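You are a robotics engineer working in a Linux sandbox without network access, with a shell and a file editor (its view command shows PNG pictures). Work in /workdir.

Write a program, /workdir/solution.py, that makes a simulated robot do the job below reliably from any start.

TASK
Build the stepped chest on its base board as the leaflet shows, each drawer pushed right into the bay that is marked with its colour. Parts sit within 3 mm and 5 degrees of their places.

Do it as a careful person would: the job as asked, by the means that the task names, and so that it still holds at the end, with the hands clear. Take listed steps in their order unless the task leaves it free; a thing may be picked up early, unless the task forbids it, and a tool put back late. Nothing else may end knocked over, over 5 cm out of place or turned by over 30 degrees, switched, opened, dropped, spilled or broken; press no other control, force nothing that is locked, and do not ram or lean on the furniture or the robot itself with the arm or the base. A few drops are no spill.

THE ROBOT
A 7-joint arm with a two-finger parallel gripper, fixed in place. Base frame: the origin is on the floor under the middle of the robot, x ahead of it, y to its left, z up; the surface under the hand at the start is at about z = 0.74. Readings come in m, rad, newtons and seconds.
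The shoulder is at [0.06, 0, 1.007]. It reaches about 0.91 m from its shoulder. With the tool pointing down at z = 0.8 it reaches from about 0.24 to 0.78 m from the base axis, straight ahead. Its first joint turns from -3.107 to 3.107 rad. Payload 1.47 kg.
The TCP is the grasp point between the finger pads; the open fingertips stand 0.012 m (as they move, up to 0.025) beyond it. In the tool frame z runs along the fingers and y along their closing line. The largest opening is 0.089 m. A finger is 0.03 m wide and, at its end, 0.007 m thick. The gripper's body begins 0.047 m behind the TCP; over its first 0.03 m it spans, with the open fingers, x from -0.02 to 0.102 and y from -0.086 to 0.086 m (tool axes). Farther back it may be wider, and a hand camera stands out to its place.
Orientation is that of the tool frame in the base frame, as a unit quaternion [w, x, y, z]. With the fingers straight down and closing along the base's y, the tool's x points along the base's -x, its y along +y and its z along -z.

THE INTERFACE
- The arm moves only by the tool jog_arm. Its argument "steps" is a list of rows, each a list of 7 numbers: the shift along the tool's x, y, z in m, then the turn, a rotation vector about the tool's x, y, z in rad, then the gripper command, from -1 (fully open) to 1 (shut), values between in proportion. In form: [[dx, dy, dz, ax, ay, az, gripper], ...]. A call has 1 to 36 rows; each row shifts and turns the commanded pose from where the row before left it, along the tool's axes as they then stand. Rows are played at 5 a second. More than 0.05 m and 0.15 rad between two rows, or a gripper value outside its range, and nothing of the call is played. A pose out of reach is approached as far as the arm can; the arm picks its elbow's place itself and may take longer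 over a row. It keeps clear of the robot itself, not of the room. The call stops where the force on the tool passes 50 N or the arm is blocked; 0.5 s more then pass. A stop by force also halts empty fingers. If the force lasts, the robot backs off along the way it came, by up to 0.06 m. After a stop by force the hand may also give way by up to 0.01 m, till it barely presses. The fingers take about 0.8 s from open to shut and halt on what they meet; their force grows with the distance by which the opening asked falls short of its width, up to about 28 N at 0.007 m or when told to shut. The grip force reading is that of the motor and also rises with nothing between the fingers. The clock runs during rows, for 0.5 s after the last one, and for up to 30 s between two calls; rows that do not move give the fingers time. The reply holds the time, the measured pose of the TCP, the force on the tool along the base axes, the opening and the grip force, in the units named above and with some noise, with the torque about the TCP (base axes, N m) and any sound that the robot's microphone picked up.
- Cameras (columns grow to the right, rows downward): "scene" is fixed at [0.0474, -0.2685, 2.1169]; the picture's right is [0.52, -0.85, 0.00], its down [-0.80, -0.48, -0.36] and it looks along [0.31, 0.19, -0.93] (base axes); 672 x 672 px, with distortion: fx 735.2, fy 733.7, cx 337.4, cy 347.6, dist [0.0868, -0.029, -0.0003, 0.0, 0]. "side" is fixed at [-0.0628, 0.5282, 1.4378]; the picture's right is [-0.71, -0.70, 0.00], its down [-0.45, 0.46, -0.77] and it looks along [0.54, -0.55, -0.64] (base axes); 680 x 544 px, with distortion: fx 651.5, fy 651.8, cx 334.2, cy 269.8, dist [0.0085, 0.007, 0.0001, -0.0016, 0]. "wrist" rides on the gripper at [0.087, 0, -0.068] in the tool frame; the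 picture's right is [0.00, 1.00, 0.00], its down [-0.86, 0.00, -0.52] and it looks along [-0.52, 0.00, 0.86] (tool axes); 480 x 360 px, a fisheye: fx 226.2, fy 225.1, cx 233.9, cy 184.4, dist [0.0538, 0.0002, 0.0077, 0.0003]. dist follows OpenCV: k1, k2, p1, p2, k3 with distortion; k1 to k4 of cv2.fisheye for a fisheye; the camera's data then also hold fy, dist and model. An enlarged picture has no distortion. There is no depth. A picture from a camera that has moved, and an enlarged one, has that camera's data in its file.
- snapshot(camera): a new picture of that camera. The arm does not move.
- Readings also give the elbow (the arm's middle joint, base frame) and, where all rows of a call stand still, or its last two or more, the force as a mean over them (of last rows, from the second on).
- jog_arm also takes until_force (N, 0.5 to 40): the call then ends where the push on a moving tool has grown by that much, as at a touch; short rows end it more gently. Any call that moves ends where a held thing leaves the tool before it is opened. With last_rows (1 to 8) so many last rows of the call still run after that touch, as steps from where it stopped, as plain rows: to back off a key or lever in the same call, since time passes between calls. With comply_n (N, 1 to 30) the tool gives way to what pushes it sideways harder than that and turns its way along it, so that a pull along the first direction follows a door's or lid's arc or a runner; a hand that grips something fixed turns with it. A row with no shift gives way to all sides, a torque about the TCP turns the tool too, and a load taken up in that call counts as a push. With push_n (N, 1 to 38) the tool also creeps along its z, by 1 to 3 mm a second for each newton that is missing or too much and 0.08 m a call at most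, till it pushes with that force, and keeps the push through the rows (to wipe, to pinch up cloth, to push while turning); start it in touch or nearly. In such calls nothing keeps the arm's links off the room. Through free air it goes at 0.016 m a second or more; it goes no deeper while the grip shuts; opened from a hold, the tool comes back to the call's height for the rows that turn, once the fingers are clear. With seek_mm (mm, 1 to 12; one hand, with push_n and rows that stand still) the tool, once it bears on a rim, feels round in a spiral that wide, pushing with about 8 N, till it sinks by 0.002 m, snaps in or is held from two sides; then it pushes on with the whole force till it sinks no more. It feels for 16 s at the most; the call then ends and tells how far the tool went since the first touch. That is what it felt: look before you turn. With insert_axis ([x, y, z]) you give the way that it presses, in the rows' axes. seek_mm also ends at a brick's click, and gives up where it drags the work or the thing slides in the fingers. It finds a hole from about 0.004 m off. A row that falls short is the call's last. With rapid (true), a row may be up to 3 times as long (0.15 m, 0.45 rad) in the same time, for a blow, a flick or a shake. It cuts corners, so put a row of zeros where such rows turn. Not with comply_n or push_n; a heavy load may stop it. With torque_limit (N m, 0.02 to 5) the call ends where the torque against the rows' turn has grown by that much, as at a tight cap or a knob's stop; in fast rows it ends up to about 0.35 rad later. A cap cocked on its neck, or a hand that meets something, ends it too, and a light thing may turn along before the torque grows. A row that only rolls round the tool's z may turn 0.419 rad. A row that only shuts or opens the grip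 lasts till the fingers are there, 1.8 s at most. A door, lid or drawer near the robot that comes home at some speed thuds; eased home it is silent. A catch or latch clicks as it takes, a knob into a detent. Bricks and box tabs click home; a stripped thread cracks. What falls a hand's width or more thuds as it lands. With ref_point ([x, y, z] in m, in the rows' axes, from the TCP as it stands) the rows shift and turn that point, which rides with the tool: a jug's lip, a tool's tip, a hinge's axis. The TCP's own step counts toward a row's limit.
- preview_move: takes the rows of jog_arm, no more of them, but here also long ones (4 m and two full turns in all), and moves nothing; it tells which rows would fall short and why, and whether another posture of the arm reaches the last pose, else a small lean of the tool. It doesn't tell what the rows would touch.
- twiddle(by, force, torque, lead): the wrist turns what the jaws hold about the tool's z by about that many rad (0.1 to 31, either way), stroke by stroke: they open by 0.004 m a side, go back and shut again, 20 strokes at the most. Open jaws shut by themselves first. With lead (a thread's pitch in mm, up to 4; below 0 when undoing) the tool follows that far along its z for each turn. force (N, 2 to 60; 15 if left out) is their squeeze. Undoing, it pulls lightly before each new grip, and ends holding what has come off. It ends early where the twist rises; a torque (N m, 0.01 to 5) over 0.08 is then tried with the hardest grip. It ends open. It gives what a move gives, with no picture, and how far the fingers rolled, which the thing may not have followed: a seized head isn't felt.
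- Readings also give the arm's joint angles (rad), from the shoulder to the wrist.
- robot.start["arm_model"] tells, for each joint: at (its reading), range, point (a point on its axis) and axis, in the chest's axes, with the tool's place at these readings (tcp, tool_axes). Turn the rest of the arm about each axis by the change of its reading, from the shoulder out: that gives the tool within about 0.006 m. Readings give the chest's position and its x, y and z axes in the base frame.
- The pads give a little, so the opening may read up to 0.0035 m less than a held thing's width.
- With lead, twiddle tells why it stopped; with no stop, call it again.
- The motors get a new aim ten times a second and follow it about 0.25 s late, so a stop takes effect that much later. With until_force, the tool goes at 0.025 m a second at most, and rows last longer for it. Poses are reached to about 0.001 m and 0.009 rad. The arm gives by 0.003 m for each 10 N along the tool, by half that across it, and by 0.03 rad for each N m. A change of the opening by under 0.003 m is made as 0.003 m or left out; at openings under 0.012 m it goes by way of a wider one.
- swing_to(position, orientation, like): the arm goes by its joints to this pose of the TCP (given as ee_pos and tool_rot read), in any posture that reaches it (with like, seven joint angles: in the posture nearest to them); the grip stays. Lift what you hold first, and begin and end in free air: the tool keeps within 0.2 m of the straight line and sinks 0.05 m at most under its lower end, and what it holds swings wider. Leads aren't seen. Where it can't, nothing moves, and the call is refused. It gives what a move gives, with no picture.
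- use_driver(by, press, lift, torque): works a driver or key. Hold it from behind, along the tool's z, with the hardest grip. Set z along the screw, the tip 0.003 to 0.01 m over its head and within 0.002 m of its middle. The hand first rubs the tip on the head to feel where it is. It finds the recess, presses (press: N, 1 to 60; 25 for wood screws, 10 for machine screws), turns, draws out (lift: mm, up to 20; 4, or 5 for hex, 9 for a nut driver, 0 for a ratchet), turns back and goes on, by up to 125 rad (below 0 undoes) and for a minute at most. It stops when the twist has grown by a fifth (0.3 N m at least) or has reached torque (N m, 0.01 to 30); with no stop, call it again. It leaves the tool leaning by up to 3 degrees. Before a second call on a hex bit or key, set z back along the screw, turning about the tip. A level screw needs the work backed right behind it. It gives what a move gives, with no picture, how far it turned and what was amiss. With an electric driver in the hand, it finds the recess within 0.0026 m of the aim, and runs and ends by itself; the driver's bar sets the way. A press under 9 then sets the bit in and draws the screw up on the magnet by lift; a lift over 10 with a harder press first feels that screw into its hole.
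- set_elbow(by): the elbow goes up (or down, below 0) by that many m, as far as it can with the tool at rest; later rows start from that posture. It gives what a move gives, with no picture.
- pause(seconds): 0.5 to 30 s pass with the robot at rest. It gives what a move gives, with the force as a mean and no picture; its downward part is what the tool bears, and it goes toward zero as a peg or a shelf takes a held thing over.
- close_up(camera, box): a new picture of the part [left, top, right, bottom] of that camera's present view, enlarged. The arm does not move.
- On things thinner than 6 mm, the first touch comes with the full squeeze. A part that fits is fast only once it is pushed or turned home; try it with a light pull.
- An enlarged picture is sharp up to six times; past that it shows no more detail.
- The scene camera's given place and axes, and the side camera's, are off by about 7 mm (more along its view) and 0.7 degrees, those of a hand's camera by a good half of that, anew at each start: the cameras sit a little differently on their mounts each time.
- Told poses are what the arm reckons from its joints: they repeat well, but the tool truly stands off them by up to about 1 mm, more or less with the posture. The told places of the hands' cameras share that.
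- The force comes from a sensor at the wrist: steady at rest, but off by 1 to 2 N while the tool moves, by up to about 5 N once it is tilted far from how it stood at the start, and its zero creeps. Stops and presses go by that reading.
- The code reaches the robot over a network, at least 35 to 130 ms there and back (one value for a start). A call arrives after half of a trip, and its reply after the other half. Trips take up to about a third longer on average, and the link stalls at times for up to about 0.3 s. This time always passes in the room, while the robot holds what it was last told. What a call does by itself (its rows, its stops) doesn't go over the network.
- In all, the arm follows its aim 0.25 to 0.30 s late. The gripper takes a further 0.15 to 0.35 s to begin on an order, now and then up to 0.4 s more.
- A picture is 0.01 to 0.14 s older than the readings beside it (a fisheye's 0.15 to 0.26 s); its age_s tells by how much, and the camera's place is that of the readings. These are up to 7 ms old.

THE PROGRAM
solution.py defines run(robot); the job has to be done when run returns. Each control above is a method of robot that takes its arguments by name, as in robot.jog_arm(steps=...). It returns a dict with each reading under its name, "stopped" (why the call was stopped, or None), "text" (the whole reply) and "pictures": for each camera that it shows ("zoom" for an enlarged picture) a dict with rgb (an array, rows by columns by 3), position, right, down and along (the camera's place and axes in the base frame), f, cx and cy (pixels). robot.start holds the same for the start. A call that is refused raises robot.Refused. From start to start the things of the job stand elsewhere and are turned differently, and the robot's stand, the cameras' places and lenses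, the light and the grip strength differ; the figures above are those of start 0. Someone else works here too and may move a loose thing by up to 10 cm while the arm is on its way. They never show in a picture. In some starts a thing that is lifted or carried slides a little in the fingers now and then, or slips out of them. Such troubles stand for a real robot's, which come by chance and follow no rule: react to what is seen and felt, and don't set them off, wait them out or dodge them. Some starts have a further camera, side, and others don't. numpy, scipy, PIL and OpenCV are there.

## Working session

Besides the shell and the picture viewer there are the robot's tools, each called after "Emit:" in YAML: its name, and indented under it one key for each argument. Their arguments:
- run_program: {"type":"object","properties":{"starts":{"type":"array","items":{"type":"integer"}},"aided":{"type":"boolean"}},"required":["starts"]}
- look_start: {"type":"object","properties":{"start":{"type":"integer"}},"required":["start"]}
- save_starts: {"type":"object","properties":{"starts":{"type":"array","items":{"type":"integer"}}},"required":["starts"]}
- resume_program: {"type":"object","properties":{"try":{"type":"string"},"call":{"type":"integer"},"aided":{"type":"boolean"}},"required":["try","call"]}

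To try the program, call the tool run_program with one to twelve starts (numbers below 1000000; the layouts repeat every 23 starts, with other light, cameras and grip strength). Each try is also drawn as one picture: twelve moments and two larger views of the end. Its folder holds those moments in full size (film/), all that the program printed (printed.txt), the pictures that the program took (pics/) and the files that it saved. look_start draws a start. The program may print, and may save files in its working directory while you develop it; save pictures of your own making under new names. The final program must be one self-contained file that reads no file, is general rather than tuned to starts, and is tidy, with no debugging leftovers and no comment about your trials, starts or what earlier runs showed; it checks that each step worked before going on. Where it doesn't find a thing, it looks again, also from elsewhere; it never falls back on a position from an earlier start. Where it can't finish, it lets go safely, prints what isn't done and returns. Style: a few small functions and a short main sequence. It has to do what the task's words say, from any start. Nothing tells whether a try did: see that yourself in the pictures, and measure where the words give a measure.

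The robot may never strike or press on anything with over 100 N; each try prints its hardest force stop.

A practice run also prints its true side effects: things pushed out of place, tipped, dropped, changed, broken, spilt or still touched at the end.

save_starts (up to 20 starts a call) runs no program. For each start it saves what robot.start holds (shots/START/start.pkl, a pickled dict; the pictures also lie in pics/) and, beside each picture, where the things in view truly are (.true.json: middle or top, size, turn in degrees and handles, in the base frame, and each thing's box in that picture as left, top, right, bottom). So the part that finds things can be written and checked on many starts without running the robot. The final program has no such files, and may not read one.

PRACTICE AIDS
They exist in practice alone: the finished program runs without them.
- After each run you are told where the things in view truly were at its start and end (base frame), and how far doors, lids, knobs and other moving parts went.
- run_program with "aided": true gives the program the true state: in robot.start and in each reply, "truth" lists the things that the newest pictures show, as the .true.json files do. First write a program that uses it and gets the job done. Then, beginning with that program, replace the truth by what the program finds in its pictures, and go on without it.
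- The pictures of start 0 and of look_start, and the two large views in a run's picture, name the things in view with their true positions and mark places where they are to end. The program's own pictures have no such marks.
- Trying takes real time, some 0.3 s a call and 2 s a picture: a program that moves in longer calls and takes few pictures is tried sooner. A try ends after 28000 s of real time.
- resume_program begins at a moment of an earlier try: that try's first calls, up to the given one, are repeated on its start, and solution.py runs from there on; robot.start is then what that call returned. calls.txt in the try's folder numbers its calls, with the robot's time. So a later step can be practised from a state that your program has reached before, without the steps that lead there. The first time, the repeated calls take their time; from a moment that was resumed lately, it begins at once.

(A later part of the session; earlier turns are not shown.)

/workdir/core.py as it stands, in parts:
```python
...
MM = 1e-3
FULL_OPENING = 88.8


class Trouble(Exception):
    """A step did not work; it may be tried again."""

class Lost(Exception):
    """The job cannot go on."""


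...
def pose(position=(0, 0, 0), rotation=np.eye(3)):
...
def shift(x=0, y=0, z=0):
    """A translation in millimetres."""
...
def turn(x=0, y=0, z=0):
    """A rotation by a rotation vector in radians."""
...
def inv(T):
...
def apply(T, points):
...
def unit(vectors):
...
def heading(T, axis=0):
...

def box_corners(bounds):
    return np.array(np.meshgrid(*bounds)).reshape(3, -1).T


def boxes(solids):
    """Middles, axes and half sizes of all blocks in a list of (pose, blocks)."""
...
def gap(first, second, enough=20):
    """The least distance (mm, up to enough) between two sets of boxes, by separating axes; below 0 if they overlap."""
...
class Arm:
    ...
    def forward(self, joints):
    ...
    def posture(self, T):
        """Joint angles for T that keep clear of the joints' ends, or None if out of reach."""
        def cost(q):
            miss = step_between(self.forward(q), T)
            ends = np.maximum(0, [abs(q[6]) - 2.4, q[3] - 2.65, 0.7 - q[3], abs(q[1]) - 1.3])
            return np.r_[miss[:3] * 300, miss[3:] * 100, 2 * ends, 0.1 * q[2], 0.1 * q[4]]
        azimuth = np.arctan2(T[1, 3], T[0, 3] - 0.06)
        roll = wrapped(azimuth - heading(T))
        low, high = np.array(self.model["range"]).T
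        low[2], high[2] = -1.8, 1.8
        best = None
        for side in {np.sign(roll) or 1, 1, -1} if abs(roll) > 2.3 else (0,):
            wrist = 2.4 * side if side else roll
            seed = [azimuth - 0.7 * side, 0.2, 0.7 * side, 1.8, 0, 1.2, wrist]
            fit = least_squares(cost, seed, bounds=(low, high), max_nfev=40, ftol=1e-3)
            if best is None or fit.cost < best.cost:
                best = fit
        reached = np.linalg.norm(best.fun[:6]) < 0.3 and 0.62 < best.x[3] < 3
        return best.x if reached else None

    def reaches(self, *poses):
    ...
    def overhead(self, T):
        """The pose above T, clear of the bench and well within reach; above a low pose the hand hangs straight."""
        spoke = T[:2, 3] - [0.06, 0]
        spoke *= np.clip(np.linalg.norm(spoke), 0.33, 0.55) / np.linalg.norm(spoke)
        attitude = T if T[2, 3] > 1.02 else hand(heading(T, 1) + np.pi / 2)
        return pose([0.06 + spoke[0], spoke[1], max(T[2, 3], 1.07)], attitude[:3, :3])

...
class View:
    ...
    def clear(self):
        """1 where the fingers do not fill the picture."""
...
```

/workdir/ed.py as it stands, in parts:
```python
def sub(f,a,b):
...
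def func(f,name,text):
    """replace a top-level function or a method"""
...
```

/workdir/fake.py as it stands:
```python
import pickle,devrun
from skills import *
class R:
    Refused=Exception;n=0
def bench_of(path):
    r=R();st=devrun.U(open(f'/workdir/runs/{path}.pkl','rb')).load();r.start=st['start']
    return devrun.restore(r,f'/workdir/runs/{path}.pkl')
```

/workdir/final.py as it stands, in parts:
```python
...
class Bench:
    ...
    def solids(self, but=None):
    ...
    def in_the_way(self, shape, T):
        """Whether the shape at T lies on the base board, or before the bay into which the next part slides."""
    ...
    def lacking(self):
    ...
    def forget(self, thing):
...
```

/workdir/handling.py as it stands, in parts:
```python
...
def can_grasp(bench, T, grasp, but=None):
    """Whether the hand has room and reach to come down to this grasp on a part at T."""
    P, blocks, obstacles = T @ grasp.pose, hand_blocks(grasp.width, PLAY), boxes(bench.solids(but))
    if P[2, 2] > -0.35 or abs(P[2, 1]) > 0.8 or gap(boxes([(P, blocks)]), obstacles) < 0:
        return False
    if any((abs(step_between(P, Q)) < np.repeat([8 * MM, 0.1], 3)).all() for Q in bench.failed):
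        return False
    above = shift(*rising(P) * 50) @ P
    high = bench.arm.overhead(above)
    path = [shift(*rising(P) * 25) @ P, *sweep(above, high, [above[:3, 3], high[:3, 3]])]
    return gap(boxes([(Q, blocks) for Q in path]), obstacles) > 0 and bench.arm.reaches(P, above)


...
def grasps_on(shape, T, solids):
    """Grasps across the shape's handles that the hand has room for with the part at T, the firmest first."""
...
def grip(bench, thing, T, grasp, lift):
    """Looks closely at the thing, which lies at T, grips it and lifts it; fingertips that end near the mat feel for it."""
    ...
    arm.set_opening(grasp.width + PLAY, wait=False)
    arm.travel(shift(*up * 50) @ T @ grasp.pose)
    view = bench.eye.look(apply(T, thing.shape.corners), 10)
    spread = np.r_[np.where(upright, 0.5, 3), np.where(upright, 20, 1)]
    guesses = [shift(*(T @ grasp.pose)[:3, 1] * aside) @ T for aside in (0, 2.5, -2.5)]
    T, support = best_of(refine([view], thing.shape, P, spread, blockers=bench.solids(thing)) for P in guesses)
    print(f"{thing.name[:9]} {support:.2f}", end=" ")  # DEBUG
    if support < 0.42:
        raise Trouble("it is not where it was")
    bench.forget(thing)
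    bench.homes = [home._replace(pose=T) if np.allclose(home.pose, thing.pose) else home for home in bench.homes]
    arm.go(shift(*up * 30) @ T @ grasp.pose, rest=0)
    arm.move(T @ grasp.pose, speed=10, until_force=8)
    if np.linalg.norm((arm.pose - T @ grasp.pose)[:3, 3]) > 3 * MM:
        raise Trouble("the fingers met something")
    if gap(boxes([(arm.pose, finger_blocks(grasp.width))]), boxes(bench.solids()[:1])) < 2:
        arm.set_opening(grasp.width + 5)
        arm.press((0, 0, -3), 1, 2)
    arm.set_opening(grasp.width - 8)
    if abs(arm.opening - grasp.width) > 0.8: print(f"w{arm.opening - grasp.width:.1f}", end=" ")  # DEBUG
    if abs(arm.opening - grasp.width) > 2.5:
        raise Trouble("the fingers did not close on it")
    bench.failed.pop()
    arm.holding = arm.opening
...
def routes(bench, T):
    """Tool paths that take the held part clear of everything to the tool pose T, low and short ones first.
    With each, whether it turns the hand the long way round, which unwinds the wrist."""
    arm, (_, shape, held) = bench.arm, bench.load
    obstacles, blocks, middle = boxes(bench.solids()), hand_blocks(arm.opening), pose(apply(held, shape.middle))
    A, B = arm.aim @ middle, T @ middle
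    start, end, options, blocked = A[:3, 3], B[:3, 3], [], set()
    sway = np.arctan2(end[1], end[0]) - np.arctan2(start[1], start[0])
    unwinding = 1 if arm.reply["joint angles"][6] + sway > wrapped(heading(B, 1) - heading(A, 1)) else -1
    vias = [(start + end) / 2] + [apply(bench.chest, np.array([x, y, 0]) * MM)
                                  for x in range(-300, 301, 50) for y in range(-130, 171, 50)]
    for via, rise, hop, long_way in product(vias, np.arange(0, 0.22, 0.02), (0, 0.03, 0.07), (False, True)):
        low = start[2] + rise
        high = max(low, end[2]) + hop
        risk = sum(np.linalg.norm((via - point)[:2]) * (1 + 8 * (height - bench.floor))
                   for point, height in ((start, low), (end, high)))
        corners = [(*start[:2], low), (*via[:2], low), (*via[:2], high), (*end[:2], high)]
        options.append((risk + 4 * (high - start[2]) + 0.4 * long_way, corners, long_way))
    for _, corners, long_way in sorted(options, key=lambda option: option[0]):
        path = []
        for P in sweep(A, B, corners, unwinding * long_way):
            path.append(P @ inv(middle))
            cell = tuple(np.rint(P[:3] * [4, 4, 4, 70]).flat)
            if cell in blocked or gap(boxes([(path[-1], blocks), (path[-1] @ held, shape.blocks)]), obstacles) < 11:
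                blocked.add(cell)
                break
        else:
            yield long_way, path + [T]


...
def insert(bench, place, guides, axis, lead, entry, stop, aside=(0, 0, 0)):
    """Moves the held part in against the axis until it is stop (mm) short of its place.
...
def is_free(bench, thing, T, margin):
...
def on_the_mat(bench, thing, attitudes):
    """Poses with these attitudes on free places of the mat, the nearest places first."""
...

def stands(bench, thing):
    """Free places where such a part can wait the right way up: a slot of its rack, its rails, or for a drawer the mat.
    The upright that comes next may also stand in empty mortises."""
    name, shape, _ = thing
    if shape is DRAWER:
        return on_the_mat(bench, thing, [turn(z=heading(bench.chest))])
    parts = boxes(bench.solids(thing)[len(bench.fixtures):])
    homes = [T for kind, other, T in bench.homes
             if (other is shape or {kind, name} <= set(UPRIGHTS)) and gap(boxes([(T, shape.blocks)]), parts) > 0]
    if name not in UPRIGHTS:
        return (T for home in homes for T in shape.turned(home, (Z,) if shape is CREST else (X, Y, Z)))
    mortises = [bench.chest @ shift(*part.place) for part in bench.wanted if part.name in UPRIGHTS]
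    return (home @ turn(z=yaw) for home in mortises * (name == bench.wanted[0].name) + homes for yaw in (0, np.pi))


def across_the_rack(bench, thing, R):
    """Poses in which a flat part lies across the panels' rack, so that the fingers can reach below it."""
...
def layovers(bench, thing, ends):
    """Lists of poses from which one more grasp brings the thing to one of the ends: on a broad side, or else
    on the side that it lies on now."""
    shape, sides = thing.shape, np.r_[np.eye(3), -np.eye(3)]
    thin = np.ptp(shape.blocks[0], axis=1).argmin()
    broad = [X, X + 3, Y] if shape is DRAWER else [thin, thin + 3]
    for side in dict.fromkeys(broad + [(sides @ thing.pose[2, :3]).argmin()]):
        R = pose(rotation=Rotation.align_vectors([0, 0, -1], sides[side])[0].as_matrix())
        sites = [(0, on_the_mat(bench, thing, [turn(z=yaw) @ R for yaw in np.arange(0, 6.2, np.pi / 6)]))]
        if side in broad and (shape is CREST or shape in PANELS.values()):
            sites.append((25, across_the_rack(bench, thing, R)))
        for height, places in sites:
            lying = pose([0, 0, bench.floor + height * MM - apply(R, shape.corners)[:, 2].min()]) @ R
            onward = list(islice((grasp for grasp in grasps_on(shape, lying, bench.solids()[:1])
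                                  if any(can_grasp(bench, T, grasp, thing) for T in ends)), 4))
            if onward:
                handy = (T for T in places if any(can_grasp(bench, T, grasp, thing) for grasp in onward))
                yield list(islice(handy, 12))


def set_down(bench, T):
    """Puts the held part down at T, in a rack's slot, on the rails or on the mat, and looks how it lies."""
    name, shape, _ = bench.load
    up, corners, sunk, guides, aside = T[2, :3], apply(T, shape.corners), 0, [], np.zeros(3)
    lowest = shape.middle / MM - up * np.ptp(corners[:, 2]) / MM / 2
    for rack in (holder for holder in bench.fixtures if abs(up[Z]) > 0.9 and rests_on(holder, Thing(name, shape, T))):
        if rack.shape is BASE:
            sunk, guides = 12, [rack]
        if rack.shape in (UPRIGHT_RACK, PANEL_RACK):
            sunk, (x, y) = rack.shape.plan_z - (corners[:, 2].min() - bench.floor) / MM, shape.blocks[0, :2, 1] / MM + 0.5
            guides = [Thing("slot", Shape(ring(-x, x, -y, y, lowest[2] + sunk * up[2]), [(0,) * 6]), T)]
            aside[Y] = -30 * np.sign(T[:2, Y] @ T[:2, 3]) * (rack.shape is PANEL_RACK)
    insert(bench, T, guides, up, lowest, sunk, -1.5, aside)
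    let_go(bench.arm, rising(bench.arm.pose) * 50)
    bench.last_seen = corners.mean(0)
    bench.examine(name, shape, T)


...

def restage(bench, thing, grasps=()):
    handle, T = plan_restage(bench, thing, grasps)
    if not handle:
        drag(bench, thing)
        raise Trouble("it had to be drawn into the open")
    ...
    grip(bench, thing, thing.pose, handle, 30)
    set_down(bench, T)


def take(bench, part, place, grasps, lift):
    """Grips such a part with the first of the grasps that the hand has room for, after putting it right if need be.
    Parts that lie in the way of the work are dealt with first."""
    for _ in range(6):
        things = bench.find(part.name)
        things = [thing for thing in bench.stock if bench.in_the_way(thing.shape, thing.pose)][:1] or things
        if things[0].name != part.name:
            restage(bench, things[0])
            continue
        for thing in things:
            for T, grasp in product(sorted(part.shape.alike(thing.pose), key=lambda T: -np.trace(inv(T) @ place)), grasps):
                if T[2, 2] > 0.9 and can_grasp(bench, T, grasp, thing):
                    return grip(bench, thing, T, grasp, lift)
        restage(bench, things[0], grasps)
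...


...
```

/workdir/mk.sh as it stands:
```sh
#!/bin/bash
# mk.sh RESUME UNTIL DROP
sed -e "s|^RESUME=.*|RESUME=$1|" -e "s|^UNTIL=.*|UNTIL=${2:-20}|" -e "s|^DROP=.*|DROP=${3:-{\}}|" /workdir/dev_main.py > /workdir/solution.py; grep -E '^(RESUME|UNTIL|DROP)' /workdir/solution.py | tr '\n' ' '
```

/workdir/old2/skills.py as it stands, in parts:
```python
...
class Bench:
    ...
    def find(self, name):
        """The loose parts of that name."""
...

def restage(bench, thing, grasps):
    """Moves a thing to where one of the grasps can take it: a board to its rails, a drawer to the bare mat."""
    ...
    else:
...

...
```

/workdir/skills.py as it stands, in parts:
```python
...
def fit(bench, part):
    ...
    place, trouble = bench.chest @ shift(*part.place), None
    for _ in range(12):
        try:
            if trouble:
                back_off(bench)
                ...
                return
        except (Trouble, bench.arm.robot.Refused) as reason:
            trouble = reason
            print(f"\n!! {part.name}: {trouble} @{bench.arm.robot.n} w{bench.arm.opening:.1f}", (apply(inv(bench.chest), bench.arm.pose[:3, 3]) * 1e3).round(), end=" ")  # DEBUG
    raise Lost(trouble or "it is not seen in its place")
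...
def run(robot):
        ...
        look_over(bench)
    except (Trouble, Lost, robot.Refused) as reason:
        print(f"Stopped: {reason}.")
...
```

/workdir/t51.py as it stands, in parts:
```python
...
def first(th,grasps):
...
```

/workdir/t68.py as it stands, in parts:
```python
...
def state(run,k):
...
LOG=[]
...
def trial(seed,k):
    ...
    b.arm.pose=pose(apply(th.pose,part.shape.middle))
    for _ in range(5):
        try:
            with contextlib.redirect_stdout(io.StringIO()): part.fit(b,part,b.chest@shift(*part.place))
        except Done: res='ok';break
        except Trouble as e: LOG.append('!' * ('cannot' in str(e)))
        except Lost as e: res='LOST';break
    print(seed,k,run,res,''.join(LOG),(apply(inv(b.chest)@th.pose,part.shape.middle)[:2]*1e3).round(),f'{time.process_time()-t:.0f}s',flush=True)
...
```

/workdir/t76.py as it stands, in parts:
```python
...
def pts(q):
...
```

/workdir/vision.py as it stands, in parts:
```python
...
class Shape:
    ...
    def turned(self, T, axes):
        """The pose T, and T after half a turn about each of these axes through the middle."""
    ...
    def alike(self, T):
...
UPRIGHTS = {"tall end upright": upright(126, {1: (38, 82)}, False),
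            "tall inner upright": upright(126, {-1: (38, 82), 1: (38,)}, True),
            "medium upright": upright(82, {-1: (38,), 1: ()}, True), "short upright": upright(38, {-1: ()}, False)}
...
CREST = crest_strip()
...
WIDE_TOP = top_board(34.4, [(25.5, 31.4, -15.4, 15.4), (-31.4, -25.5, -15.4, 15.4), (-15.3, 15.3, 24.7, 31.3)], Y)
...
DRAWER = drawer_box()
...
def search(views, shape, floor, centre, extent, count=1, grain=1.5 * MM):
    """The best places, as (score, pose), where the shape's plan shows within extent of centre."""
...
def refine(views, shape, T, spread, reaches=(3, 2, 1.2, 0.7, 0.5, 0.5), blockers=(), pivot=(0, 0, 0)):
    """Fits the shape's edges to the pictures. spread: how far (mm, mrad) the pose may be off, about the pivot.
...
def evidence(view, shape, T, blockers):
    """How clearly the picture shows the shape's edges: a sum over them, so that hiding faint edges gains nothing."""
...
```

```bash
cd /workdir && cat > t77.py <<'EOF'
from t76 import *
import glob
rows=[]
for f in sorted(glob.glob('runs/0[45]*/trace.txt')):
    last=None
    for l in open(f):
        g=re.search(r' q([-0-9. ]+) w',l)
        if not g: continue
        q=np.array([float(x) for x in g.group(1).split()])
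        if last is not None and abs(q-last).max()<.1: continue
        last=q;P=pts(q)
        if P[5,2]<.985 or P[3,2]<1.1:
            T=arm.forward(q);q2=arm.posture(T)
            if q2 is None: continue
            P2=pts(q2);ax=apply(T,[0,0,-.247])
            rows.append((P[5,2]-P2[5,2],P[5,2],P[5,2]-ax[2],P[3,2],P2[3,2],np.linalg.norm(P[5]-P2[5]),np.arccos(-T[2,2]),f[5:16],l.split()[0]))
rows.sort();print(len(rows))
seen=set()
for r in rows:
    if (r[7],int(r[8])//30) in seen: continue
    seen.add((r[7],int(r[8])//30));print(np.round(r[:7],3),*r[7:])
    if len(seen)>22: break
print(np.percentile([r[0] for r in rows],[5,25,50,75,95]),np.percentile([r[2] for r in rows],[5,25,50,75,95]))
EOF
OMP_NUM_THREADS=1 python3 t77.py
```

```text
111
[-0.12   0.858 -0.061  1.201  1.289  0.146  0.969] 056_start39 235
[-0.118  0.892 -0.063  1.237  1.299  0.145  0.975] 056_start39 245
[-0.115  0.857 -0.058  1.102  1.205  0.152  1.181] 040_start48 944
[-0.111  0.826 -0.05   1.047  1.172  0.151  1.183] 040_start54 1261
[-0.106  0.863 -0.049  1.079  1.188  0.152  1.191] 040_start54 1257
[-0.072  0.951 -0.03   0.98   1.203  0.079  1.174] 057_start41 393
[-0.072  0.948 -0.03   0.979  1.202  0.079  1.168] 057_start41 383
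[-0.047  1.    -0.008  1.077  1.214  0.053  1.17 ] 057_start41 288
[-0.047  0.989 -0.007  1.073  1.209  0.053  1.164] 057_start41 305
[-0.044  1.069 -0.01   1.096  1.249  0.054  0.976] 046_start16 14
[-0.041  1.081 -0.011  1.098  1.239  0.051  0.954] 049_start39 808
[-0.036  0.921  0.021  1.056  1.251  0.058  0.994] 048_start22 364
[-0.035  1.148 -0.01   1.068  1.295  0.075  0.503] 056_start45 15
[-0.035  1.147 -0.01   1.068  1.296  0.075  0.501] 055_start45 15
[-0.035  1.148 -0.01   1.068  1.295  0.075  0.5  ] 057_start45 15
[-0.034  0.933  0.007  1.027  1.16   0.046  0.956] 049_start39 813
[-0.028  0.969  0.02   1.039  1.249  0.04   1.   ] 048_start22 501
[-0.02   0.959 -0.028  1.01   1.049  0.026  0.952] 045_start16 3
[-0.012  1.029 -0.02   1.061  1.092  0.02   0.664] 048_start22 867
[-0.012  0.983 -0.042  1.135  1.198  0.062  0.582] 040_start31 848
[-0.008  0.982  0.052  1.173  1.293  0.02   1.01 ] 048_start39 182
[-0.008  1.062 -0.016  0.884  1.272  0.111  0.233] 040_start48 721
[-0.007  1.048 -0.02   1.075  1.097  0.017  0.503] 055_start45 259
[-0.089 -0.019 -0.005 -0.     0.019] [-0.046 -0.018 -0.007  0.008  0.055]
```

```bash
cd /workdir && cat > e1.py <<'EOF'
from ed import *
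sub('core.py','''def box_corners(bounds):''','''def forearm(T):
    """The room that the wrist and the forearm may take up with the tool at T, as a pose and blocks."""
    wrist = apply(T, [0, 0, -0.247])
    run = SHOULDER - wrist
    frame = pose(wrist) @ turn(z=np.arctan2(run[1], run[0])) @ turn(y=-np.arcsin(unit(run)[2]))
    return frame, np.array([[(-0.07, np.linalg.norm(run)), (-0.09, 0.09), (-0.085, 0.085)]])


def box_corners(bounds):''')
sub('core.py','FULL_OPENING = 88.8\n','FULL_OPENING = 88.8\nSHOULDER = np.array([0.06, 0, 1.007])\n')
sub('core.py','np.arctan2(T[1, 3], T[0, 3] - 0.06)','np.arctan2(T[1, 3], T[0, 3] - SHOULDER[0])')
sub('core.py','spoke = T[:2, 3] - [0.06, 0]','spoke = (T[:3, 3] - SHOULDER)[:2]')
sub('core.py','pose([0.06 + spoke[0], spoke[1], max','pose([*SHOULDER[:2] + spoke, max')
sub('handling.py','gap(boxes([(P, blocks)]), obstacles) < 0:','gap(boxes([(P, blocks), forearm(P)]), obstacles) < 0:')
sub('handling.py','''            cell = tuple(np.rint(P[:3] * [4, 4, 4, 70]).flat)
            if cell in blocked or gap(boxes([(path[-1], blocks), (path[-1] @ held, shape.blocks)]), obstacles) < 11:
''','''            cell, tool = tuple(np.rint(P[:3] * [4, 4, 4, 70]).flat), path[-1]
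            if cell in blocked or gap(boxes([(tool, blocks), (tool @ held, shape.blocks), forearm(tool)]), obstacles) < 11:
''')
sub('handling.py','''        raise Trouble("it is not where it was")
    bench.forget(thing)
''','''        raise Trouble("it is not where it was")
    bench.forget(thing)
    if thing.name in UPRIGHTS:
        other, _ = refine([view], thing.shape, T @ turn(z=np.pi), spread, blockers=bench.solids())
        if evidence(view, thing.shape, other, bench.solids()) > evidence(view, thing.shape, T, bench.solids()) + 1.2:
            bench.stock.insert(0, thing._replace(pose=other))
            raise Trouble("it faces the other way")
''')
EOF
python3 e1.py; cat > t78.py <<'EOF'
"""offline: every part can be taken straight from its home, in all saved layouts"""
from t68 import *
import glob
seen=set()
for f in sorted(glob.glob('runs/0[3-9]*/cp0.pkl'))[::-1]:
    run=f.split('/')[1];lay=int(run.split('start')[1])%23
    if lay in seen: continue
    try: b=state(run,0)
    except Exception as e: continue
    if b.lacking(): continue
    seen.add(lay);out=[]
    for k in range(20):
        b=state(run,k);b.arm.robot.n=0;LOG.clear();res='X'
        try:
            with contextlib.redirect_stdout(io.StringIO()): PLAN[k].fit(b,PLAN[k],b.chest@shift(*PLAN[k].place))
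        except Done: res=''
        except (Trouble,Lost) as e: pass
        if LOG or res: out.append((k,''.join(LOG)+res))
    print(lay,run,out,flush=True)
EOF
OMP_NUM_THREADS=1 timeout 570 python3 t78.py
```

```text
22 057_start45 []
21 057_start44 []
20 057_start43 []
18 057_start41 []
19 056_start42 []
16 056_start39 []
11 040_start57 []
8 040_start54 []
2 040_start48 []
10 037_start56 []
3 037_start49 []
1 037_start47 []
7 033_start7 []
6 033_start29 []
5 033_start28 []
4 033_start27 []
0 033_start23 [(18, 'S')]
```

```bash
cd /workdir; (OMP_NUM_THREADS=1 timeout 570 python3 t68.py '[1,4]' 'range(15)' > /tmp/a.txt 2>&1 &  OMP_NUM_THREADS=1 timeout 570 python3 t68.py '[5,19]' 'range(15)' > /tmp/b.txt 2>&1; wait); cat /tmp/a.txt /tmp/b.txt | awk '{print $2,$4,$5}' | sed 's/\[.*//' | sort | uniq -c; grep -v ' ok ' /tmp/a.txt /tmp/b.txt
```

```text
      1 1 LOST 
     10 1 ok LS
      2 1 ok S
      1 1 ok dLS
      1 19 LOOP ddddd
     14 19 ok LS
      4 4 ok LS
      7 4 ok S
      1 4 ok dLS
      2 4 ok dS
      1 4 ok dddS
      6 5 ok LS
      8 5 ok S
      1 5 ok dS
/tmp/a.txt:13 1 055_start42 LOST  [  5. 224.] 11s
/tmp/b.txt:13 19 055_start42 LOOP ddddd [-45.  92.] 54s
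```

```bash
cd /workdir && OMP_NUM_THREADS=1 timeout 570 python3 t69.py '[(13,19),(13,1),(13,6)]' 2>&1 | cut -c1-200 | head -20
```

```text
  at [-45.  92.] ends 2 H 2 ok 0 lay [0, 0] spots 28
  at [-67. 113.] ends 2 H 86 ok 50 lay [0, 0] spots 28
  at [-187.  114.] ends 2 H 276 ok 59 lay [0, 0] spots 28
  at [-217.  114.] ends 2 H 276 ok 60 lay [0, 0] spots 28
  at [-189.  102.] ends 2 H 255 ok 59 lay [0, 0] spots 28
13 19 055_start42 LOOP ddddd [-45.  92.] 115s
  at [  5. 224.] ends 10 H 0 ok 0 lay [12, 12] spots 28
13 1 055_start42 LOST  [  5. 224.] 20s
  at [159.  28.] ends 4 H 0 ok 0 lay [12, 0, 12, 0] spots 28
13 6 055_start42 LOST  [159.  28.] 28s
```

```bash
cd /workdir && cat > e1.py <<'EOF'
from ed import *
sub('core.py','''class Lost(Exception):''','''class Restaged(Exception):
    """A part has been put down elsewhere on purpose; the step begins anew."""


class Lost(Exception):''')
func('handling.py','stands','''def stands(bench, thing):
    """Free places where such a part can wait the right way up: a slot of its rack, its rails, or for a drawer the mat.
    An upright whose turn has come may also stand in any empty mortises, and the crest in its own slot."""
    name, shape, _ = thing
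    if shape is DRAWER:
        return on_the_mat(bench, thing, [turn(z=heading(bench.chest))])
    kin, parts = UPRIGHTS if name in UPRIGHTS else [name], boxes(bench.solids(thing)[len(bench.fixtures):])
    homes = [T for kind, _, T in bench.homes if kind in kin and gap(boxes([(T, shape.blocks)]), parts) > 0]
    if name not in UPRIGHTS and shape is not CREST:
        return (T for home in homes for T in shape.turned(home, (X, Y, Z)))
    sockets = [bench.chest @ shift(*part.place) for part in bench.wanted if part.name in kin]
    return (home @ turn(z=yaw) for home in sockets * (name == bench.wanted[0].name) + homes for yaw in (0, np.pi))
''')
sub('handling.py','''            sunk, guides = 12, [rack]
''','''            sunk, guides = -shape.corners[:, Z].min() / MM, [top for top in bench.built if top.shape is WIDE_TOP] or [rack]
''')
func('handling.py','take','''def take(bench, part, place, grasps, lift):
    """Grips such a part with the first of the grasps that the hand has room for; if there is none, it puts the part
    right instead. Parts that lie in the way of the work are dealt with first."""
    things = bench.find(part.name)
    things = [thing for thing in bench.stock if bench.in_the_way(thing.shape, thing.pose)][:1] or things
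    wanted = things[0].name == part.name
    for thing in things * wanted:
        for T, grasp in product(sorted(part.shape.alike(thing.pose), key=lambda T: -np.trace(inv(T) @ place)), grasps):
            if T[2, 2] > 0.9 and can_grasp(bench, T, grasp, thing):
                return grip(bench, thing, T, grasp, lift)
    restage(bench, things[0], grasps * wanted)
    raise Restaged
''')
sub('handling.py','def restage(bench, thing, grasps=()):','def restage(bench, thing, grasps):')
sub('skills.py','''    for _ in range(12):
        try:
            if trouble:''','''    for _ in range(20):
        try:
            if trouble:''')
sub('skills.py','''        except (Trouble, bench.arm.robot.Refused) as reason:
            trouble = reason
''','''        except Restaged:
            continue
        except (Trouble, bench.arm.robot.Refused) as reason:
            trouble = reason
''')
sub('skills.py','except (Trouble, Lost, robot.Refused) as reason:','except (Trouble, Restaged, Lost, robot.Refused) as reason:')
sub('t68.py',"        except Done: res='ok';break\n","        except Done: res='ok';break\n        except Restaged: pass\n")
sub('t68.py',"for _ in range(5):","for _ in range(7):")
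EOF
python3 e1.py; grep -n "restage(\|take(" *.py | grep -v "^t[0-9]\|final\|fallback\|solution\|^e1" | cut -c1-150; OMP_NUM_THREADS=1 timeout 570 python3 t68.py '[19]' 'range(15)'
```

```text
handling.py:379:def plan_restage(bench, thing, grasps):
handling.py:394:def restage(bench, thing, grasps):
handling.py:395:    handle, T = plan_restage(bench, thing, grasps)
handling.py:404:def take(bench, part, place, grasps, lift):
handling.py:414:    restage(bench, things[0], grasps * wanted)
skills.py:20:    take(bench, part, place, [pinch((0, -45 * lean, top), 18 - 6 * lean, 9, FRONT, lean) for lean in LEANS], 35)
skills.py:26:    take(bench, part, place, [pinch((2, 0, part.shape.size[2]), 16, 4, RIGHT, lean) for lean in LEANS], 40)
skills.py:36:    take(bench, part, place, grasps, 30)
skills.py:43:    take(bench, part, place, [pinch((0, 25, 8), 7.5, 68.7, FRONT)], 25)
skills.py:64:    take(bench, part, place, [pinch((0, 50, 8), 11, 57.8, FRONT)], 25)
skills.py:116:        take(bench, part, place, [corner_pinch((0, -25.5, -2), 52.8, FRONT, 0.25)], 25)
skills.py:127:        take(bench, part, place, [corner_pinch((0, 19, 15), 46.6, FRONT, 0.25)], 30)
0 19 033_start23 ok LS [ -5. 125.] 11s
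1 19 037_start47 ok LS [291.  42.] 12s
2 19 040_start48 ok LS [159. 121.] 20s
3 19 037_start49 ok LS [425.  25.] 20s
4 19 033_start27 ok LS [314.  -1.] 10s
5 19 033_start28 ok LS [394.  19.] 11s
6 19 033_start29 ok LS [267.  45.] 10s
7 19 033_start7 ok LS [299. 145.] 17s
8 19 040_start31 ok LS [286. 190.] 12s
9 19 037_start56 ok LS [232.  29.] 16s
10 19 040_start57 ok LS [145.  96.] 18s
11 19 049_start39 ok LS [323.   5.] 15s
12 19 055_start41 ok LS [157. 166.] 16s
13 19 055_start42 LOOP ddddddd [-45.  92.] 82s
14 19 055_start45 ok LS [224.  31.] 19s
```

```bash
cd /workdir && cat > t79.py <<'EOF'
from t68 import *
b=state('055_start42',19);th=b.stock[0];shape=th.shape;print([t.name for t in b.stock])
print([(f.name,(apply(inv(b.chest),f.pose[:3,3])*1e3).round()) for f in b.fixtures[3:]])
b.forget(th);th=th._replace(pose=pose(b.spots[0])@turn(x=np.pi/2));b.stock.append(th)
ends=list(stands(b,th));print(len(ends))
sides=np.r_[np.eye(3),-np.eye(3)]
for side in (1,4):
    R = pose(rotation=Rotation.align_vectors([0, 0, -1], sides[side])[0].as_matrix())
    P=list(across_the_rack(b,th,R));print('places',len(P))
    for height in (0,25):
        lying = pose([0, 0, b.floor + height * MM - apply(R, shape.corners)[:, 2].min()]) @ R
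        G=grasps_on(shape, lying, b.solids()[:1]);print(height,len(G))
        n=0
        for g in G:
            e=[int(can_grasp(b,T,g,th)) for T in ends]
            if any(e):
                print(round(g.width),(g.pose[:3,3]*1e3).round(),g.pose[:3,2].round(2),g.pose[:3,0].round(1),e,[int(can_grasp(b,T,g,th)) for T in P],[int(b.arm.reaches(T@g.pose)) for T in P]);n+=1
                if n>5: break
    break
EOF
OMP_NUM_THREADS=1 python3 t79.py
```

```text
['crest strip']
[('leaflet', array([238., 138., -18.])), ('holder', array([-323., -166.,  -18.])), ('holder', array([-287.,   59.,  -18.])), ('holder', array([-182.,  222.,  -18.])), ('holder', array([317.,  92., -18.]))]
4
places 14
0 326
25 1387
60 [ 0. -5. 26.] [ 0.   0.7 -0.7] [ 0.  -0.7 -0.7] [1, 1, 0, 0] [0, 0, 0, 0, 0, 0, 0, 0, 0, 0, 0, 0, 0, 0] [0, 1, 0, 1, 0, 1, 0, 1, 0, 1, 0, 1, 0, 1]
60 [ 0. -2. 27.] [ 0.   0.5 -0.8] [ 0.  -0.8 -0.5] [1, 1, 0, 0] [0, 0, 0, 0, 0, 0, 0, 0, 0, 0, 0, 0, 0, 0] [0, 1, 0, 1, 0, 1, 0, 1, 0, 1, 0, 1, 0, 1]
60 [ 0. -7. 26.] [ 0.   0.8 -0.6] [ 0.  -0.6 -0.8] [1, 0, 0, 0] [0, 0, 0, 0, 0, 0, 0, 0, 0, 0, 0, 0, 0, 0] [1, 1, 0, 1, 0, 1, 0, 1, 0, 1, 0, 1, 0, 1]
60 [ 0. -7. 26.] [ 0.   0.8 -0.6] [0.  0.6 0.8] [1, 0, 0, 0] [0, 0, 0, 0, 0, 0, 0, 0, 0, 0, 0, 0, 0, 0] [1, 1, 0, 1, 0, 1, 0, 1, 0, 1, 0, 1, 0, 1]
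60 [ 0. -4. 27.] [ 0.   0.7 -0.7] [ 0.  -0.7 -0.7] [1, 1, 0, 0] [0, 0, 0, 0, 0, 0, 0, 0, 0, 0, 0, 0, 0, 0] [0, 1, 0, 1, 0, 1, 0, 1, 0, 1, 0, 1, 0, 1]
60 [ 0.  4. 26.] [ 0.   0.5 -0.8] [ 0.  -0.8 -0.5] [1, 1, 0, 0] [0, 0, 0, 0, 0, 0, 0, 0, 0, 0, 0, 0, 0, 0] [0, 1, 0, 1, 0, 1, 0, 1, 0, 1, 0, 1, 0, 1]
```

```bash
cd /workdir && cat > e1.py <<'EOF'
from ed import *
func('handling.py','across_the_rack','''def propped_up(bench, thing, R):
    """Poses in which a flat part lies across the panels' rack or the rails, so that the fingers can reach below it."""
    narrow = [holder for holder in bench.fixtures if holder.shape in (PANEL_RACK, TOP_RAILS, SHELF_RAILS)]
    for (_, holder, P), x, yaw in product(narrow[::-1], (-105, -70, -35, 0, 35, 70, 105), (-np.pi / 2, np.pi / 2)):
        T = P @ shift(x, 0, holder.plan_z + thing.shape.size[Y]) @ turn(z=yaw) @ R @ pose(-thing.shape.middle)
        if is_free(bench, thing, shift(z=10) @ T, 8):
            yield T
''')
sub('handling.py','sites.append((25, across_the_rack(bench, thing, R)))','sites.append((20, propped_up(bench, thing, R)))')
EOF
python3 e1.py; (OMP_NUM_THREADS=1 timeout 570 python3 t68.py '[19]' 'range(15)' > /tmp/a.txt 2>&1 &  OMP_NUM_THREADS=1 timeout 570 python3 t68.py '[6]' 'range(15)' > /tmp/b.txt 2>&1; wait); cat /tmp/a.txt /tmp/b.txt | awk '{print $2,$4,$5}' | sed 's/\[.*//' | sort | uniq -c; grep -v ' ok ' /tmp/a.txt /tmp/b.txt
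```

```text
     14 19 ok LS
      1 19 ok dLS
      2 6 LOOP LLLLLLL
      1 6 LOST 
     11 6 ok LS
      1 6 ok ddLS
/tmp/b.txt:5 6 033_start28 LOOP LLLLLLL [194.  38.] 38s
/tmp/b.txt:7 6 033_start7 LOOP LLLLLLL [304. 134.] 46s
/tmp/b.txt:13 6 055_start42 LOST  [159.  28.] 17s
```

```bash
cd /workdir && cat > t80.py <<'EOF'
from t68 import *
pr=handling.plan_restage
def plan(b,thing,grasps):
    h,T=pr(b,thing,grasps)
    print((apply(inv(b.chest)@thing.pose,thing.shape.middle)*1e3).round(),'->',None if T is None else ((apply(inv(b.chest)@T,thing.shape.middle)*1e3).round(),round(h.width),(h.pose[:3,3]*1e3).round(),h.pose[:3,2].round(2)),file=sys.stderr)
    return h,T
handling.plan_restage=plan
for s,k in eval(sys.argv[1]): trial(s,k)
EOF
OMP_NUM_THREADS=1 python3 t80.py '[(5,6),(1,6)]'
```

```text
5 6 033_start28 LOOP LLLLLLL [194.  38.] 37s
1 6 037_start47 ok LS [271.  66.] 6s[194.  38. -16.] -> (array([ 20., 150., -16.]), 52, array([  0., -21.,  23.]), array([0., 1., 0.]))
[ 20. 150. -16.] -> (array([ 20., 150., -16.]), 52, array([  0., -22.,  11.]), array([ 0.,  1., -0.]))
[ 20. 150. -16.] -> (array([ 20., 150., -16.]), 52, array([  0., -22.,  11.]), array([ 0.,  1., -0.]))
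[ 20. 150. -16.] -> (array([ 20., 150., -16.]), 52, array([  0., -22.,  11.]), array([ 0.,  1., -0.]))
[ 20. 150. -16.] -> (array([ 20., 150., -16.]), 52, array([  0., -22.,  11.]), array([ 0.,  1., -0.]))
[ 20. 150. -16.] -> (array([ 20., 150., -16.]), 52, array([  0., -22.,  11.]), array([ 0.,  1., -0.]))
[ 20. 150. -16.] -> (array([ 20., 150., -16.]), 52, array([  0., -22.,  11.]), array([ 0.,  1., -0.]))
[271.  66. -16.] -> (array([ 140., -130.,  -16.]), 52, array([  0., -21.,   8.]), array([0., 1., 0.]))
[ 140. -130.  -16.] -> (array([248., 136.,  17.]), 52, array([  0., -23.,  44.]), array([ 0. ,  0.5, -0.8]))
```

```bash
cd /workdir && cat > e1.py <<'EOF'
from ed import *
func('handling.py','layovers','''def layovers(bench, thing, ends):
    """Lists of poses from which one more grasp brings the thing to one of the ends: on a broad side, or else
    on the side that it lies on now. Their order varies, so that a plan that leads nowhere is not repeated."""
    shape, sides = thing.shape, np.r_[np.eye(3), -np.eye(3)]
    thin = np.ptp(shape.blocks[0], axis=1).argmin()
    broad = [X, X + 3, Y] if shape is DRAWER else [thin, thin + 3]
    sites = [(side, 20) for side in broad if shape is CREST or shape in PANELS.values()] + [(side, 0) for side in broad]
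    sites = sorted(sites, key=lambda site: bench.arm.dice.random() - site[1] / 40)
    for side, height in dict.fromkeys(sites + [((sides @ thing.pose[2, :3]).argmin(), 0)]):
        R = pose(rotation=Rotation.align_vectors([0, 0, -1], sides[side])[0].as_matrix())
        lying = pose([0, 0, bench.floor + height * MM - apply(R, shape.corners)[:, 2].min()]) @ R
        onward = list(islice((grasp for grasp in grasps_on(shape, lying, bench.solids()[:1])
                              if any(can_grasp(bench, T, grasp, thing) for T in ends)), 4))
        attitudes = [turn(z=yaw) @ R for yaw in np.arange(0, 6.2, np.pi / 6)]
        places = propped_up(bench, thing, R) if height else on_the_mat(bench, thing, attitudes)
        yield list(islice((T for T in places if any(can_grasp(bench, T, grasp, thing) for grasp in onward)), 12))
''')
EOF
python3 e1.py; (OMP_NUM_THREADS=1 timeout 570 python3 t68.py '[19,5]' 'range(15)' > /tmp/a.txt 2>&1 &  OMP_NUM_THREADS=1 timeout 570 python3 t68.py '[6,4]' 'range(15)' > /tmp/b.txt 2>&1; wait); cat /tmp/a.txt /tmp/b.txt | awk '{print $2,$4,$5}' | sed 's/\[.*//' | sort | uniq -c; grep -v ' ok ' /tmp/a.txt /tmp/b.txt
```

```text
     14 19 ok LS
      1 19 ok dLS
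      4 4 ok LS
      7 4 ok S
      1 4 ok dLS
      2 4 ok dS
      1 4 ok dddS
      6 5 ok LS
      8 5 ok S
      1 5 ok dS
      1 6 LOST 
      2 6 ok LLS
     11 6 ok LS
      1 6 ok ddLS
/tmp/b.txt:13 6 055_start42 LOST  [159.  28.] 15s
```

```bash
cd /workdir; python3 build.py; python3 lint.py; awk 'length>124' final.py; ./mk.sh None 20 0.25
```

```text
1821 lines
undefined ['reason', 'refusal']
unused ['__init__', '_']
[]
['        print(f"Stopped: {reason}.")', '        print("Not done:", ", ".join(part.name for part in bench.wanted) or "the last check of the drawers")']
RESUME=None UNTIL=20 DROP=0.25 
```

Emit:
run_program:
  starts: [42,43,41,40]

```text
start 42: the program ran to its end; ended at 2756 s after 1548 calls; force stops 1, the hardest at 50 N; side effects: none; picture: runs/058_start42/film.png
truly, at the start (base frame, m): tall end upright middle [0.692, 0.076, 0.819], turned -103.0 degrees; tall inner upright middle [0.67, -0.023, 0.819], turned -103.0 degrees; medium upright middle [0.703, 0.123, 0.797], turned -103.0 degrees; short upright middle [0.681, 0.027, 0.775], turned -103.0 degrees; tall back panel middle [0.557, -0.413, 0.807], turned -90.0 degrees; medium back panel middle [0.558, -0.343, 0.787], turned -90.0 degrees; short back panel middle [0.557, -0.483, 0.775], turned -90.0 degrees; wide top board middle [0.282, 0.29, 0.764], turned -80.0 degrees; narrow top board middle [0.3, 0.188, 0.764], turned -80.0 degrees; narrow top board middle [0.316, 0.096, 0.764], turned -80.0 degrees; crest strip middle [0.556, -0.553, 0.77], turned -90.0 degrees; blue chest drawer middle [0.453, -0.427, 0.758], turned -96.0 degrees; shelf board middle [0.552, 0.237, 0.763], turned -109.0 degrees; blue chest drawer middle [0.336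, -0.348, 0.758], turned -93.0 degrees; shelf board middle [0.524, 0.156, 0.763], turned -109.0 degrees; blue chest drawer middle [0.336, -0.525, 0.758], turned 24.0 degrees
truly, at the end (base frame, m): tall end upright middle [0.465, -0.044, 0.819], turned -90.0 degrees; tall inner upright middle [0.465, -0.103, 0.819], turned -90.0 degrees; medium upright middle [0.465, -0.16, 0.797], turned -90.0 degrees; short upright middle [0.465, -0.215, 0.775], turned -90.0 degrees; tall back panel middle [0.502, -0.072, 0.821], turned 90.0 degrees; medium back panel middle [0.503, -0.129, 0.799], turned -90.0 degrees; short back panel middle [0.503, -0.186, 0.777], turned -90.0 degrees; wide top board middle [0.465, -0.072, 0.888], turned -90.0 degrees; narrow top board middle [0.466, -0.135, 0.844], turned -90.0 degrees; narrow top board middle [0.465, -0.192, 0.8], turned -90.0 degrees; crest strip middle [0.494, -0.072, 0.9], turned -90.0 degrees; blue chest drawer middle [0.454, -0.072, 0.82], turned -90.0 degrees; shelf board middle [0.461, -0.129, 0.799], turned 90.0 degrees; blue chest drawer middle [0.454, -0.072, 0.864], turned -90.0 degrees; shelf board middle [0.46, -0.073, 0.799], turned 90.0 degrees; blue chest drawer middle [0.454, -0.072, 0.776], turned -90.0 degrees
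built 20 | tall end upright: DROPPED @58 w | tall back panel: DROPPED @195  | medium back panel: DROPPED @300  | medium back panel: it had to be drawn into the open @339  | medium back panel: it had to be drawn into the open @393  | medium back panel: it had to be drawn into the open @432  | medium back panel: it had to be drawn into the open @471  | short back panel: DROPPED @618  | shelf board: DROPPED @905  | shelf board: it is not where it was @1003 | left bay drawer: DROPPED @1195 | right bay drawer: DROPPED @1327 | crest strip: DROPPED @1404 [] cpu 335

start 43: the program ran to its end; ended at 3761 s after 2371 calls; force stops 0; side effects: none; picture: runs/058_start43/film.png
truly, at the start (base frame, m): tall end upright middle [0.613, 0.32, 0.819], turned -74.0 degrees; tall inner upright middle [0.641, 0.222, 0.819], turned -74.0 degrees; medium upright middle [0.6, 0.366, 0.797], turned -74.0 degrees; short upright middle [0.627, 0.272, 0.775], turned -74.0 degrees; tall back panel middle [0.592, -0.28, 0.807], turned -90.0 degrees; medium back panel middle [0.593, -0.21, 0.787], turned -90.0 degrees; short back panel middle [0.592, -0.35, 0.775], turned -90.0 degrees; wide top board middle [0.323, 0.401, 0.764], turned -82.0 degrees; narrow top board middle [0.338, 0.298, 0.764], turned -82.0 degrees; narrow top board middle [0.351, 0.206, 0.764], turned -82.0 degrees; crest strip middle [0.592, -0.42, 0.77], turned -90.0 degrees; blue chest drawer middle [0.492, -0.291, 0.758], turned -91.0 degrees; shelf board middle [0.453, 0.391, 0.763], turned -82.0 degrees; blue chest drawer middle [0.368, -0.168, 0.758], turned 146.0 degrees; shelf board middle [0.465, 0.307, 0.763], turned -82.0 degrees; blue chest drawer middle [0.379, -0.353,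 0.758], turned -70.0 degrees
truly, at the end (base frame, m): tall end upright middle [0.54, 0.111, 0.836], turned -95.0 degrees; tall inner upright middle [0.534, 0.052, 0.833], turned -95.0 degrees; medium upright middle [0.531, 0.0, 0.809], turned -95.0 degrees; short upright middle [0.529, -0.054, 0.784], turned -95.0 degrees; tall back panel middle [0.611, 0.039, 0.758], turned -89.0 degrees; medium back panel middle [0.591, -0.21, 0.787], turned -90.0 degrees; short back panel middle [0.591, -0.35, 0.775], turned -90.0 degrees; wide top board middle [0.323, 0.401, 0.764], turned -82.0 degrees; narrow top board middle [0.338, 0.298, 0.764], turned -82.0 degrees; narrow top board middle [0.351, 0.206, 0.764], turned -82.0 degrees; crest strip middle [0.591, -0.42, 0.77], turned -90.0 degrees; blue chest drawer middle [0.492, -0.291, 0.758], turned -91.0 degrees; shelf board middle [0.453, 0.391, 0.763], turned -82.0 degrees; blue chest drawer middle [0.368, -0.168, 0.758], turned 146.0 degrees; shelf board middle [0.465, 0.307, 0.763], turned -82.0 degrees; blue chest drawer middle [0.379, -0.353, 0.758], turned -70.0 degrees
built 4 | tall inner upright: DROPPED @78 w | tall back panel: DROPPED @260  | tall back panel: it had to be drawn into the open @299  | tall back panel: the fingers did not close on it @835  | tall back panel: the fingers did not close on it @1279 | tall back panel: the fingers did not close on it @1768 ['TROUBLE the tall back panel could not be found'] cpu 743

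start 41: the program ran to its end; ended at 295 s after 166 calls; force stops 0; side effects: none; picture: runs/058_start41/film.png
truly, at the start (base frame, m): tall end upright middle [0.725, 0.239, 0.819], turned -78.0 degrees; tall inner upright middle [0.746, 0.14, 0.819], turned -78.0 degrees; medium upright middle [0.715, 0.286, 0.797], turned -78.0 degrees; short upright middle [0.735, 0.191, 0.775], turned -78.0 degrees; tall back panel middle [0.674, -0.286, 0.807], turned -86.0 degrees; medium back panel middle [0.669, -0.216, 0.787], turned -86.0 degrees; short back panel middle [0.679, -0.355, 0.775], turned -86.0 degrees; wide top board middle [0.405, 0.311, 0.764], turned -90.0 degrees; narrow top board middle [0.405, 0.208, 0.764], turned -90.0 degrees; narrow top board middle [0.405, 0.115, 0.764], turned -90.0 degrees; crest strip middle [0.685, -0.425, 0.77], turned -86.0 degrees; blue chest drawer middle [0.565, -0.297, 0.758], turned 57.0 degrees; shelf board middle [0.559, 0.335, 0.763], turned -97.0 degrees; blue chest drawer middle [0.426, -0.237, 0.758], turned -96.0 degrees; shelf board middle [0.548, 0.251, 0.763], turned -97.0 degrees; blue chest drawer middle [0.443, -0.466, 0.758], turned -35.0 degrees
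truly, at the end (base frame, m): tall end upright middle [0.642, 0.162, 0.776], turned 21.0 degrees; tall inner upright middle [0.749, 0.135, 0.819], turned -78.0 degrees; medium upright middle [0.715, 0.286, 0.797], turned -78.0 degrees; short upright middle [0.737, 0.19, 0.775], turned -77.0 degrees; tall back panel middle [0.674, -0.286, 0.807], turned -86.0 degrees; medium back panel middle [0.669, -0.216, 0.787], turned -86.0 degrees; short back panel middle [0.679, -0.355, 0.775], turned -86.0 degrees; wide top board middle [0.405, 0.311, 0.764], turned -90.0 degrees; narrow top board middle [0.405, 0.208, 0.764], turned -90.0 degrees; narrow top board middle [0.405, 0.115, 0.764], turned -90.0 degrees; crest strip middle [0.685, -0.425, 0.77], turned -86.0 degrees; blue chest drawer middle [0.565, -0.297, 0.758], turned 57.0 degrees; shelf board middle [0.559, 0.335, 0.763], turned -97.0 degrees; blue chest drawer middle [0.426, -0.237, 0.758], turned -96.0 degrees; shelf board middle [0.548, 0.251, 0.763], turned -97.0 degrees; blue chest drawer middle [0.443, -0.466, 0.758], turned -35.0 degrees
built 0 | tall end upright: DROPPED @58 w ['TROUBLE it lies where the hand cannot get at it'] cpu 67

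start 40: the program ran to its end; ended at 3129 s after 1817 calls; force stops 0; side effects: none; picture: runs/058_start40/film.png
truly, at the start (base frame, m): tall end upright middle [0.664, 0.311, 0.819], turned -68.0 degrees; tall inner upright middle [0.702, 0.216, 0.819], turned -68.0 degrees; medium upright middle [0.646, 0.356, 0.797], turned -68.0 degrees; short upright middle [0.683, 0.265, 0.775], turned -68.0 degrees; tall back panel middle [0.619, -0.276, 0.807], turned -92.0 degrees; medium back panel middle [0.621, -0.206, 0.787], turned -92.0 degrees; short back panel middle [0.616, -0.346, 0.775], turned -92.0 degrees; wide top board middle [0.337, 0.342, 0.764], turned -84.0 degrees; narrow top board middle [0.348, 0.239, 0.764], turned -84.0 degrees; narrow top board middle [0.358, 0.147, 0.764], turned -84.0 degrees; crest strip middle [0.614, -0.416, 0.77], turned -92.0 degrees; blue chest drawer middle [0.505, -0.277, 0.758], turned -89.0 degrees; shelf board middle [0.482, 0.403, 0.763], turned -95.0 degrees; blue chest drawer middle [0.35, -0.119, 0.758], turned 121.0 degrees; shelf board middle [0.474, 0.318, 0.763], turned -95.0 degrees; blue chest drawer middle [0.372, -0.416, 0.758], turned -86.0 degrees
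truly, at the end (base frame, m): tall end upright middle [0.515, 0.106, 0.819], turned -90.0 degrees; tall inner upright middle [0.515, 0.047, 0.819], turned -90.0 degrees; medium upright middle [0.515, -0.012, 0.797], turned -90.0 degrees; short upright middle [0.515, -0.066, 0.775], turned -90.0 degrees; tall back panel middle [0.552, 0.078, 0.821], turned -90.0 degrees; medium back panel middle [0.552, 0.021, 0.799], turned -89.0 degrees; short back panel middle [0.552, -0.037, 0.777], turned -90.0 degrees; wide top board middle [0.515, 0.077, 0.888], turned -90.0 degrees; narrow top board middle [0.516, 0.011, 0.844], turned -90.0 degrees; narrow top board middle [0.515, -0.043, 0.8], turned -90.0 degrees; crest strip middle [0.633, 0.011, 0.755], turned -90.0 degrees; blue chest drawer middle [0.504, 0.078, 0.776], turned -90.0 degrees; shelf board middle [0.51, 0.077, 0.799], turned -90.0 degrees; blue chest drawer middle [0.504, 0.078, 0.864], turned -90.0 degrees; shelf board middle [0.51, 0.019, 0.799], turned -89.0 degrees; blue chest drawer middle [0.503, 0.078, 0.82], turned -90.0 degrees
built 19 | medium upright: DROPPED @115  | medium back panel: DROPPED @242  | medium back panel: it lies wrongly in the hand @318  | medium back panel: the arm did not arrive (out of reach) @320  | narrow top board: DROPPED @579  | narrow top board: it had to be drawn into the open @618  | narrow top board: it had to be drawn into the open @657  | narrow top board: it had to be drawn into the open @711  | shelf board: DROPPED @879  | left bay drawer: DROPPED @1102 | right bay drawer: it is not where it was @1228 | crest strip: DROPPED @1316 | crest strip: it had to be drawn into the open @1355 | crest strip: the arm did not arrive (stopped in row 1: the force on the tool changed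 by as much as was asked ['TROUBLE it lies where the hand cannot get at it'] cpu 492
```

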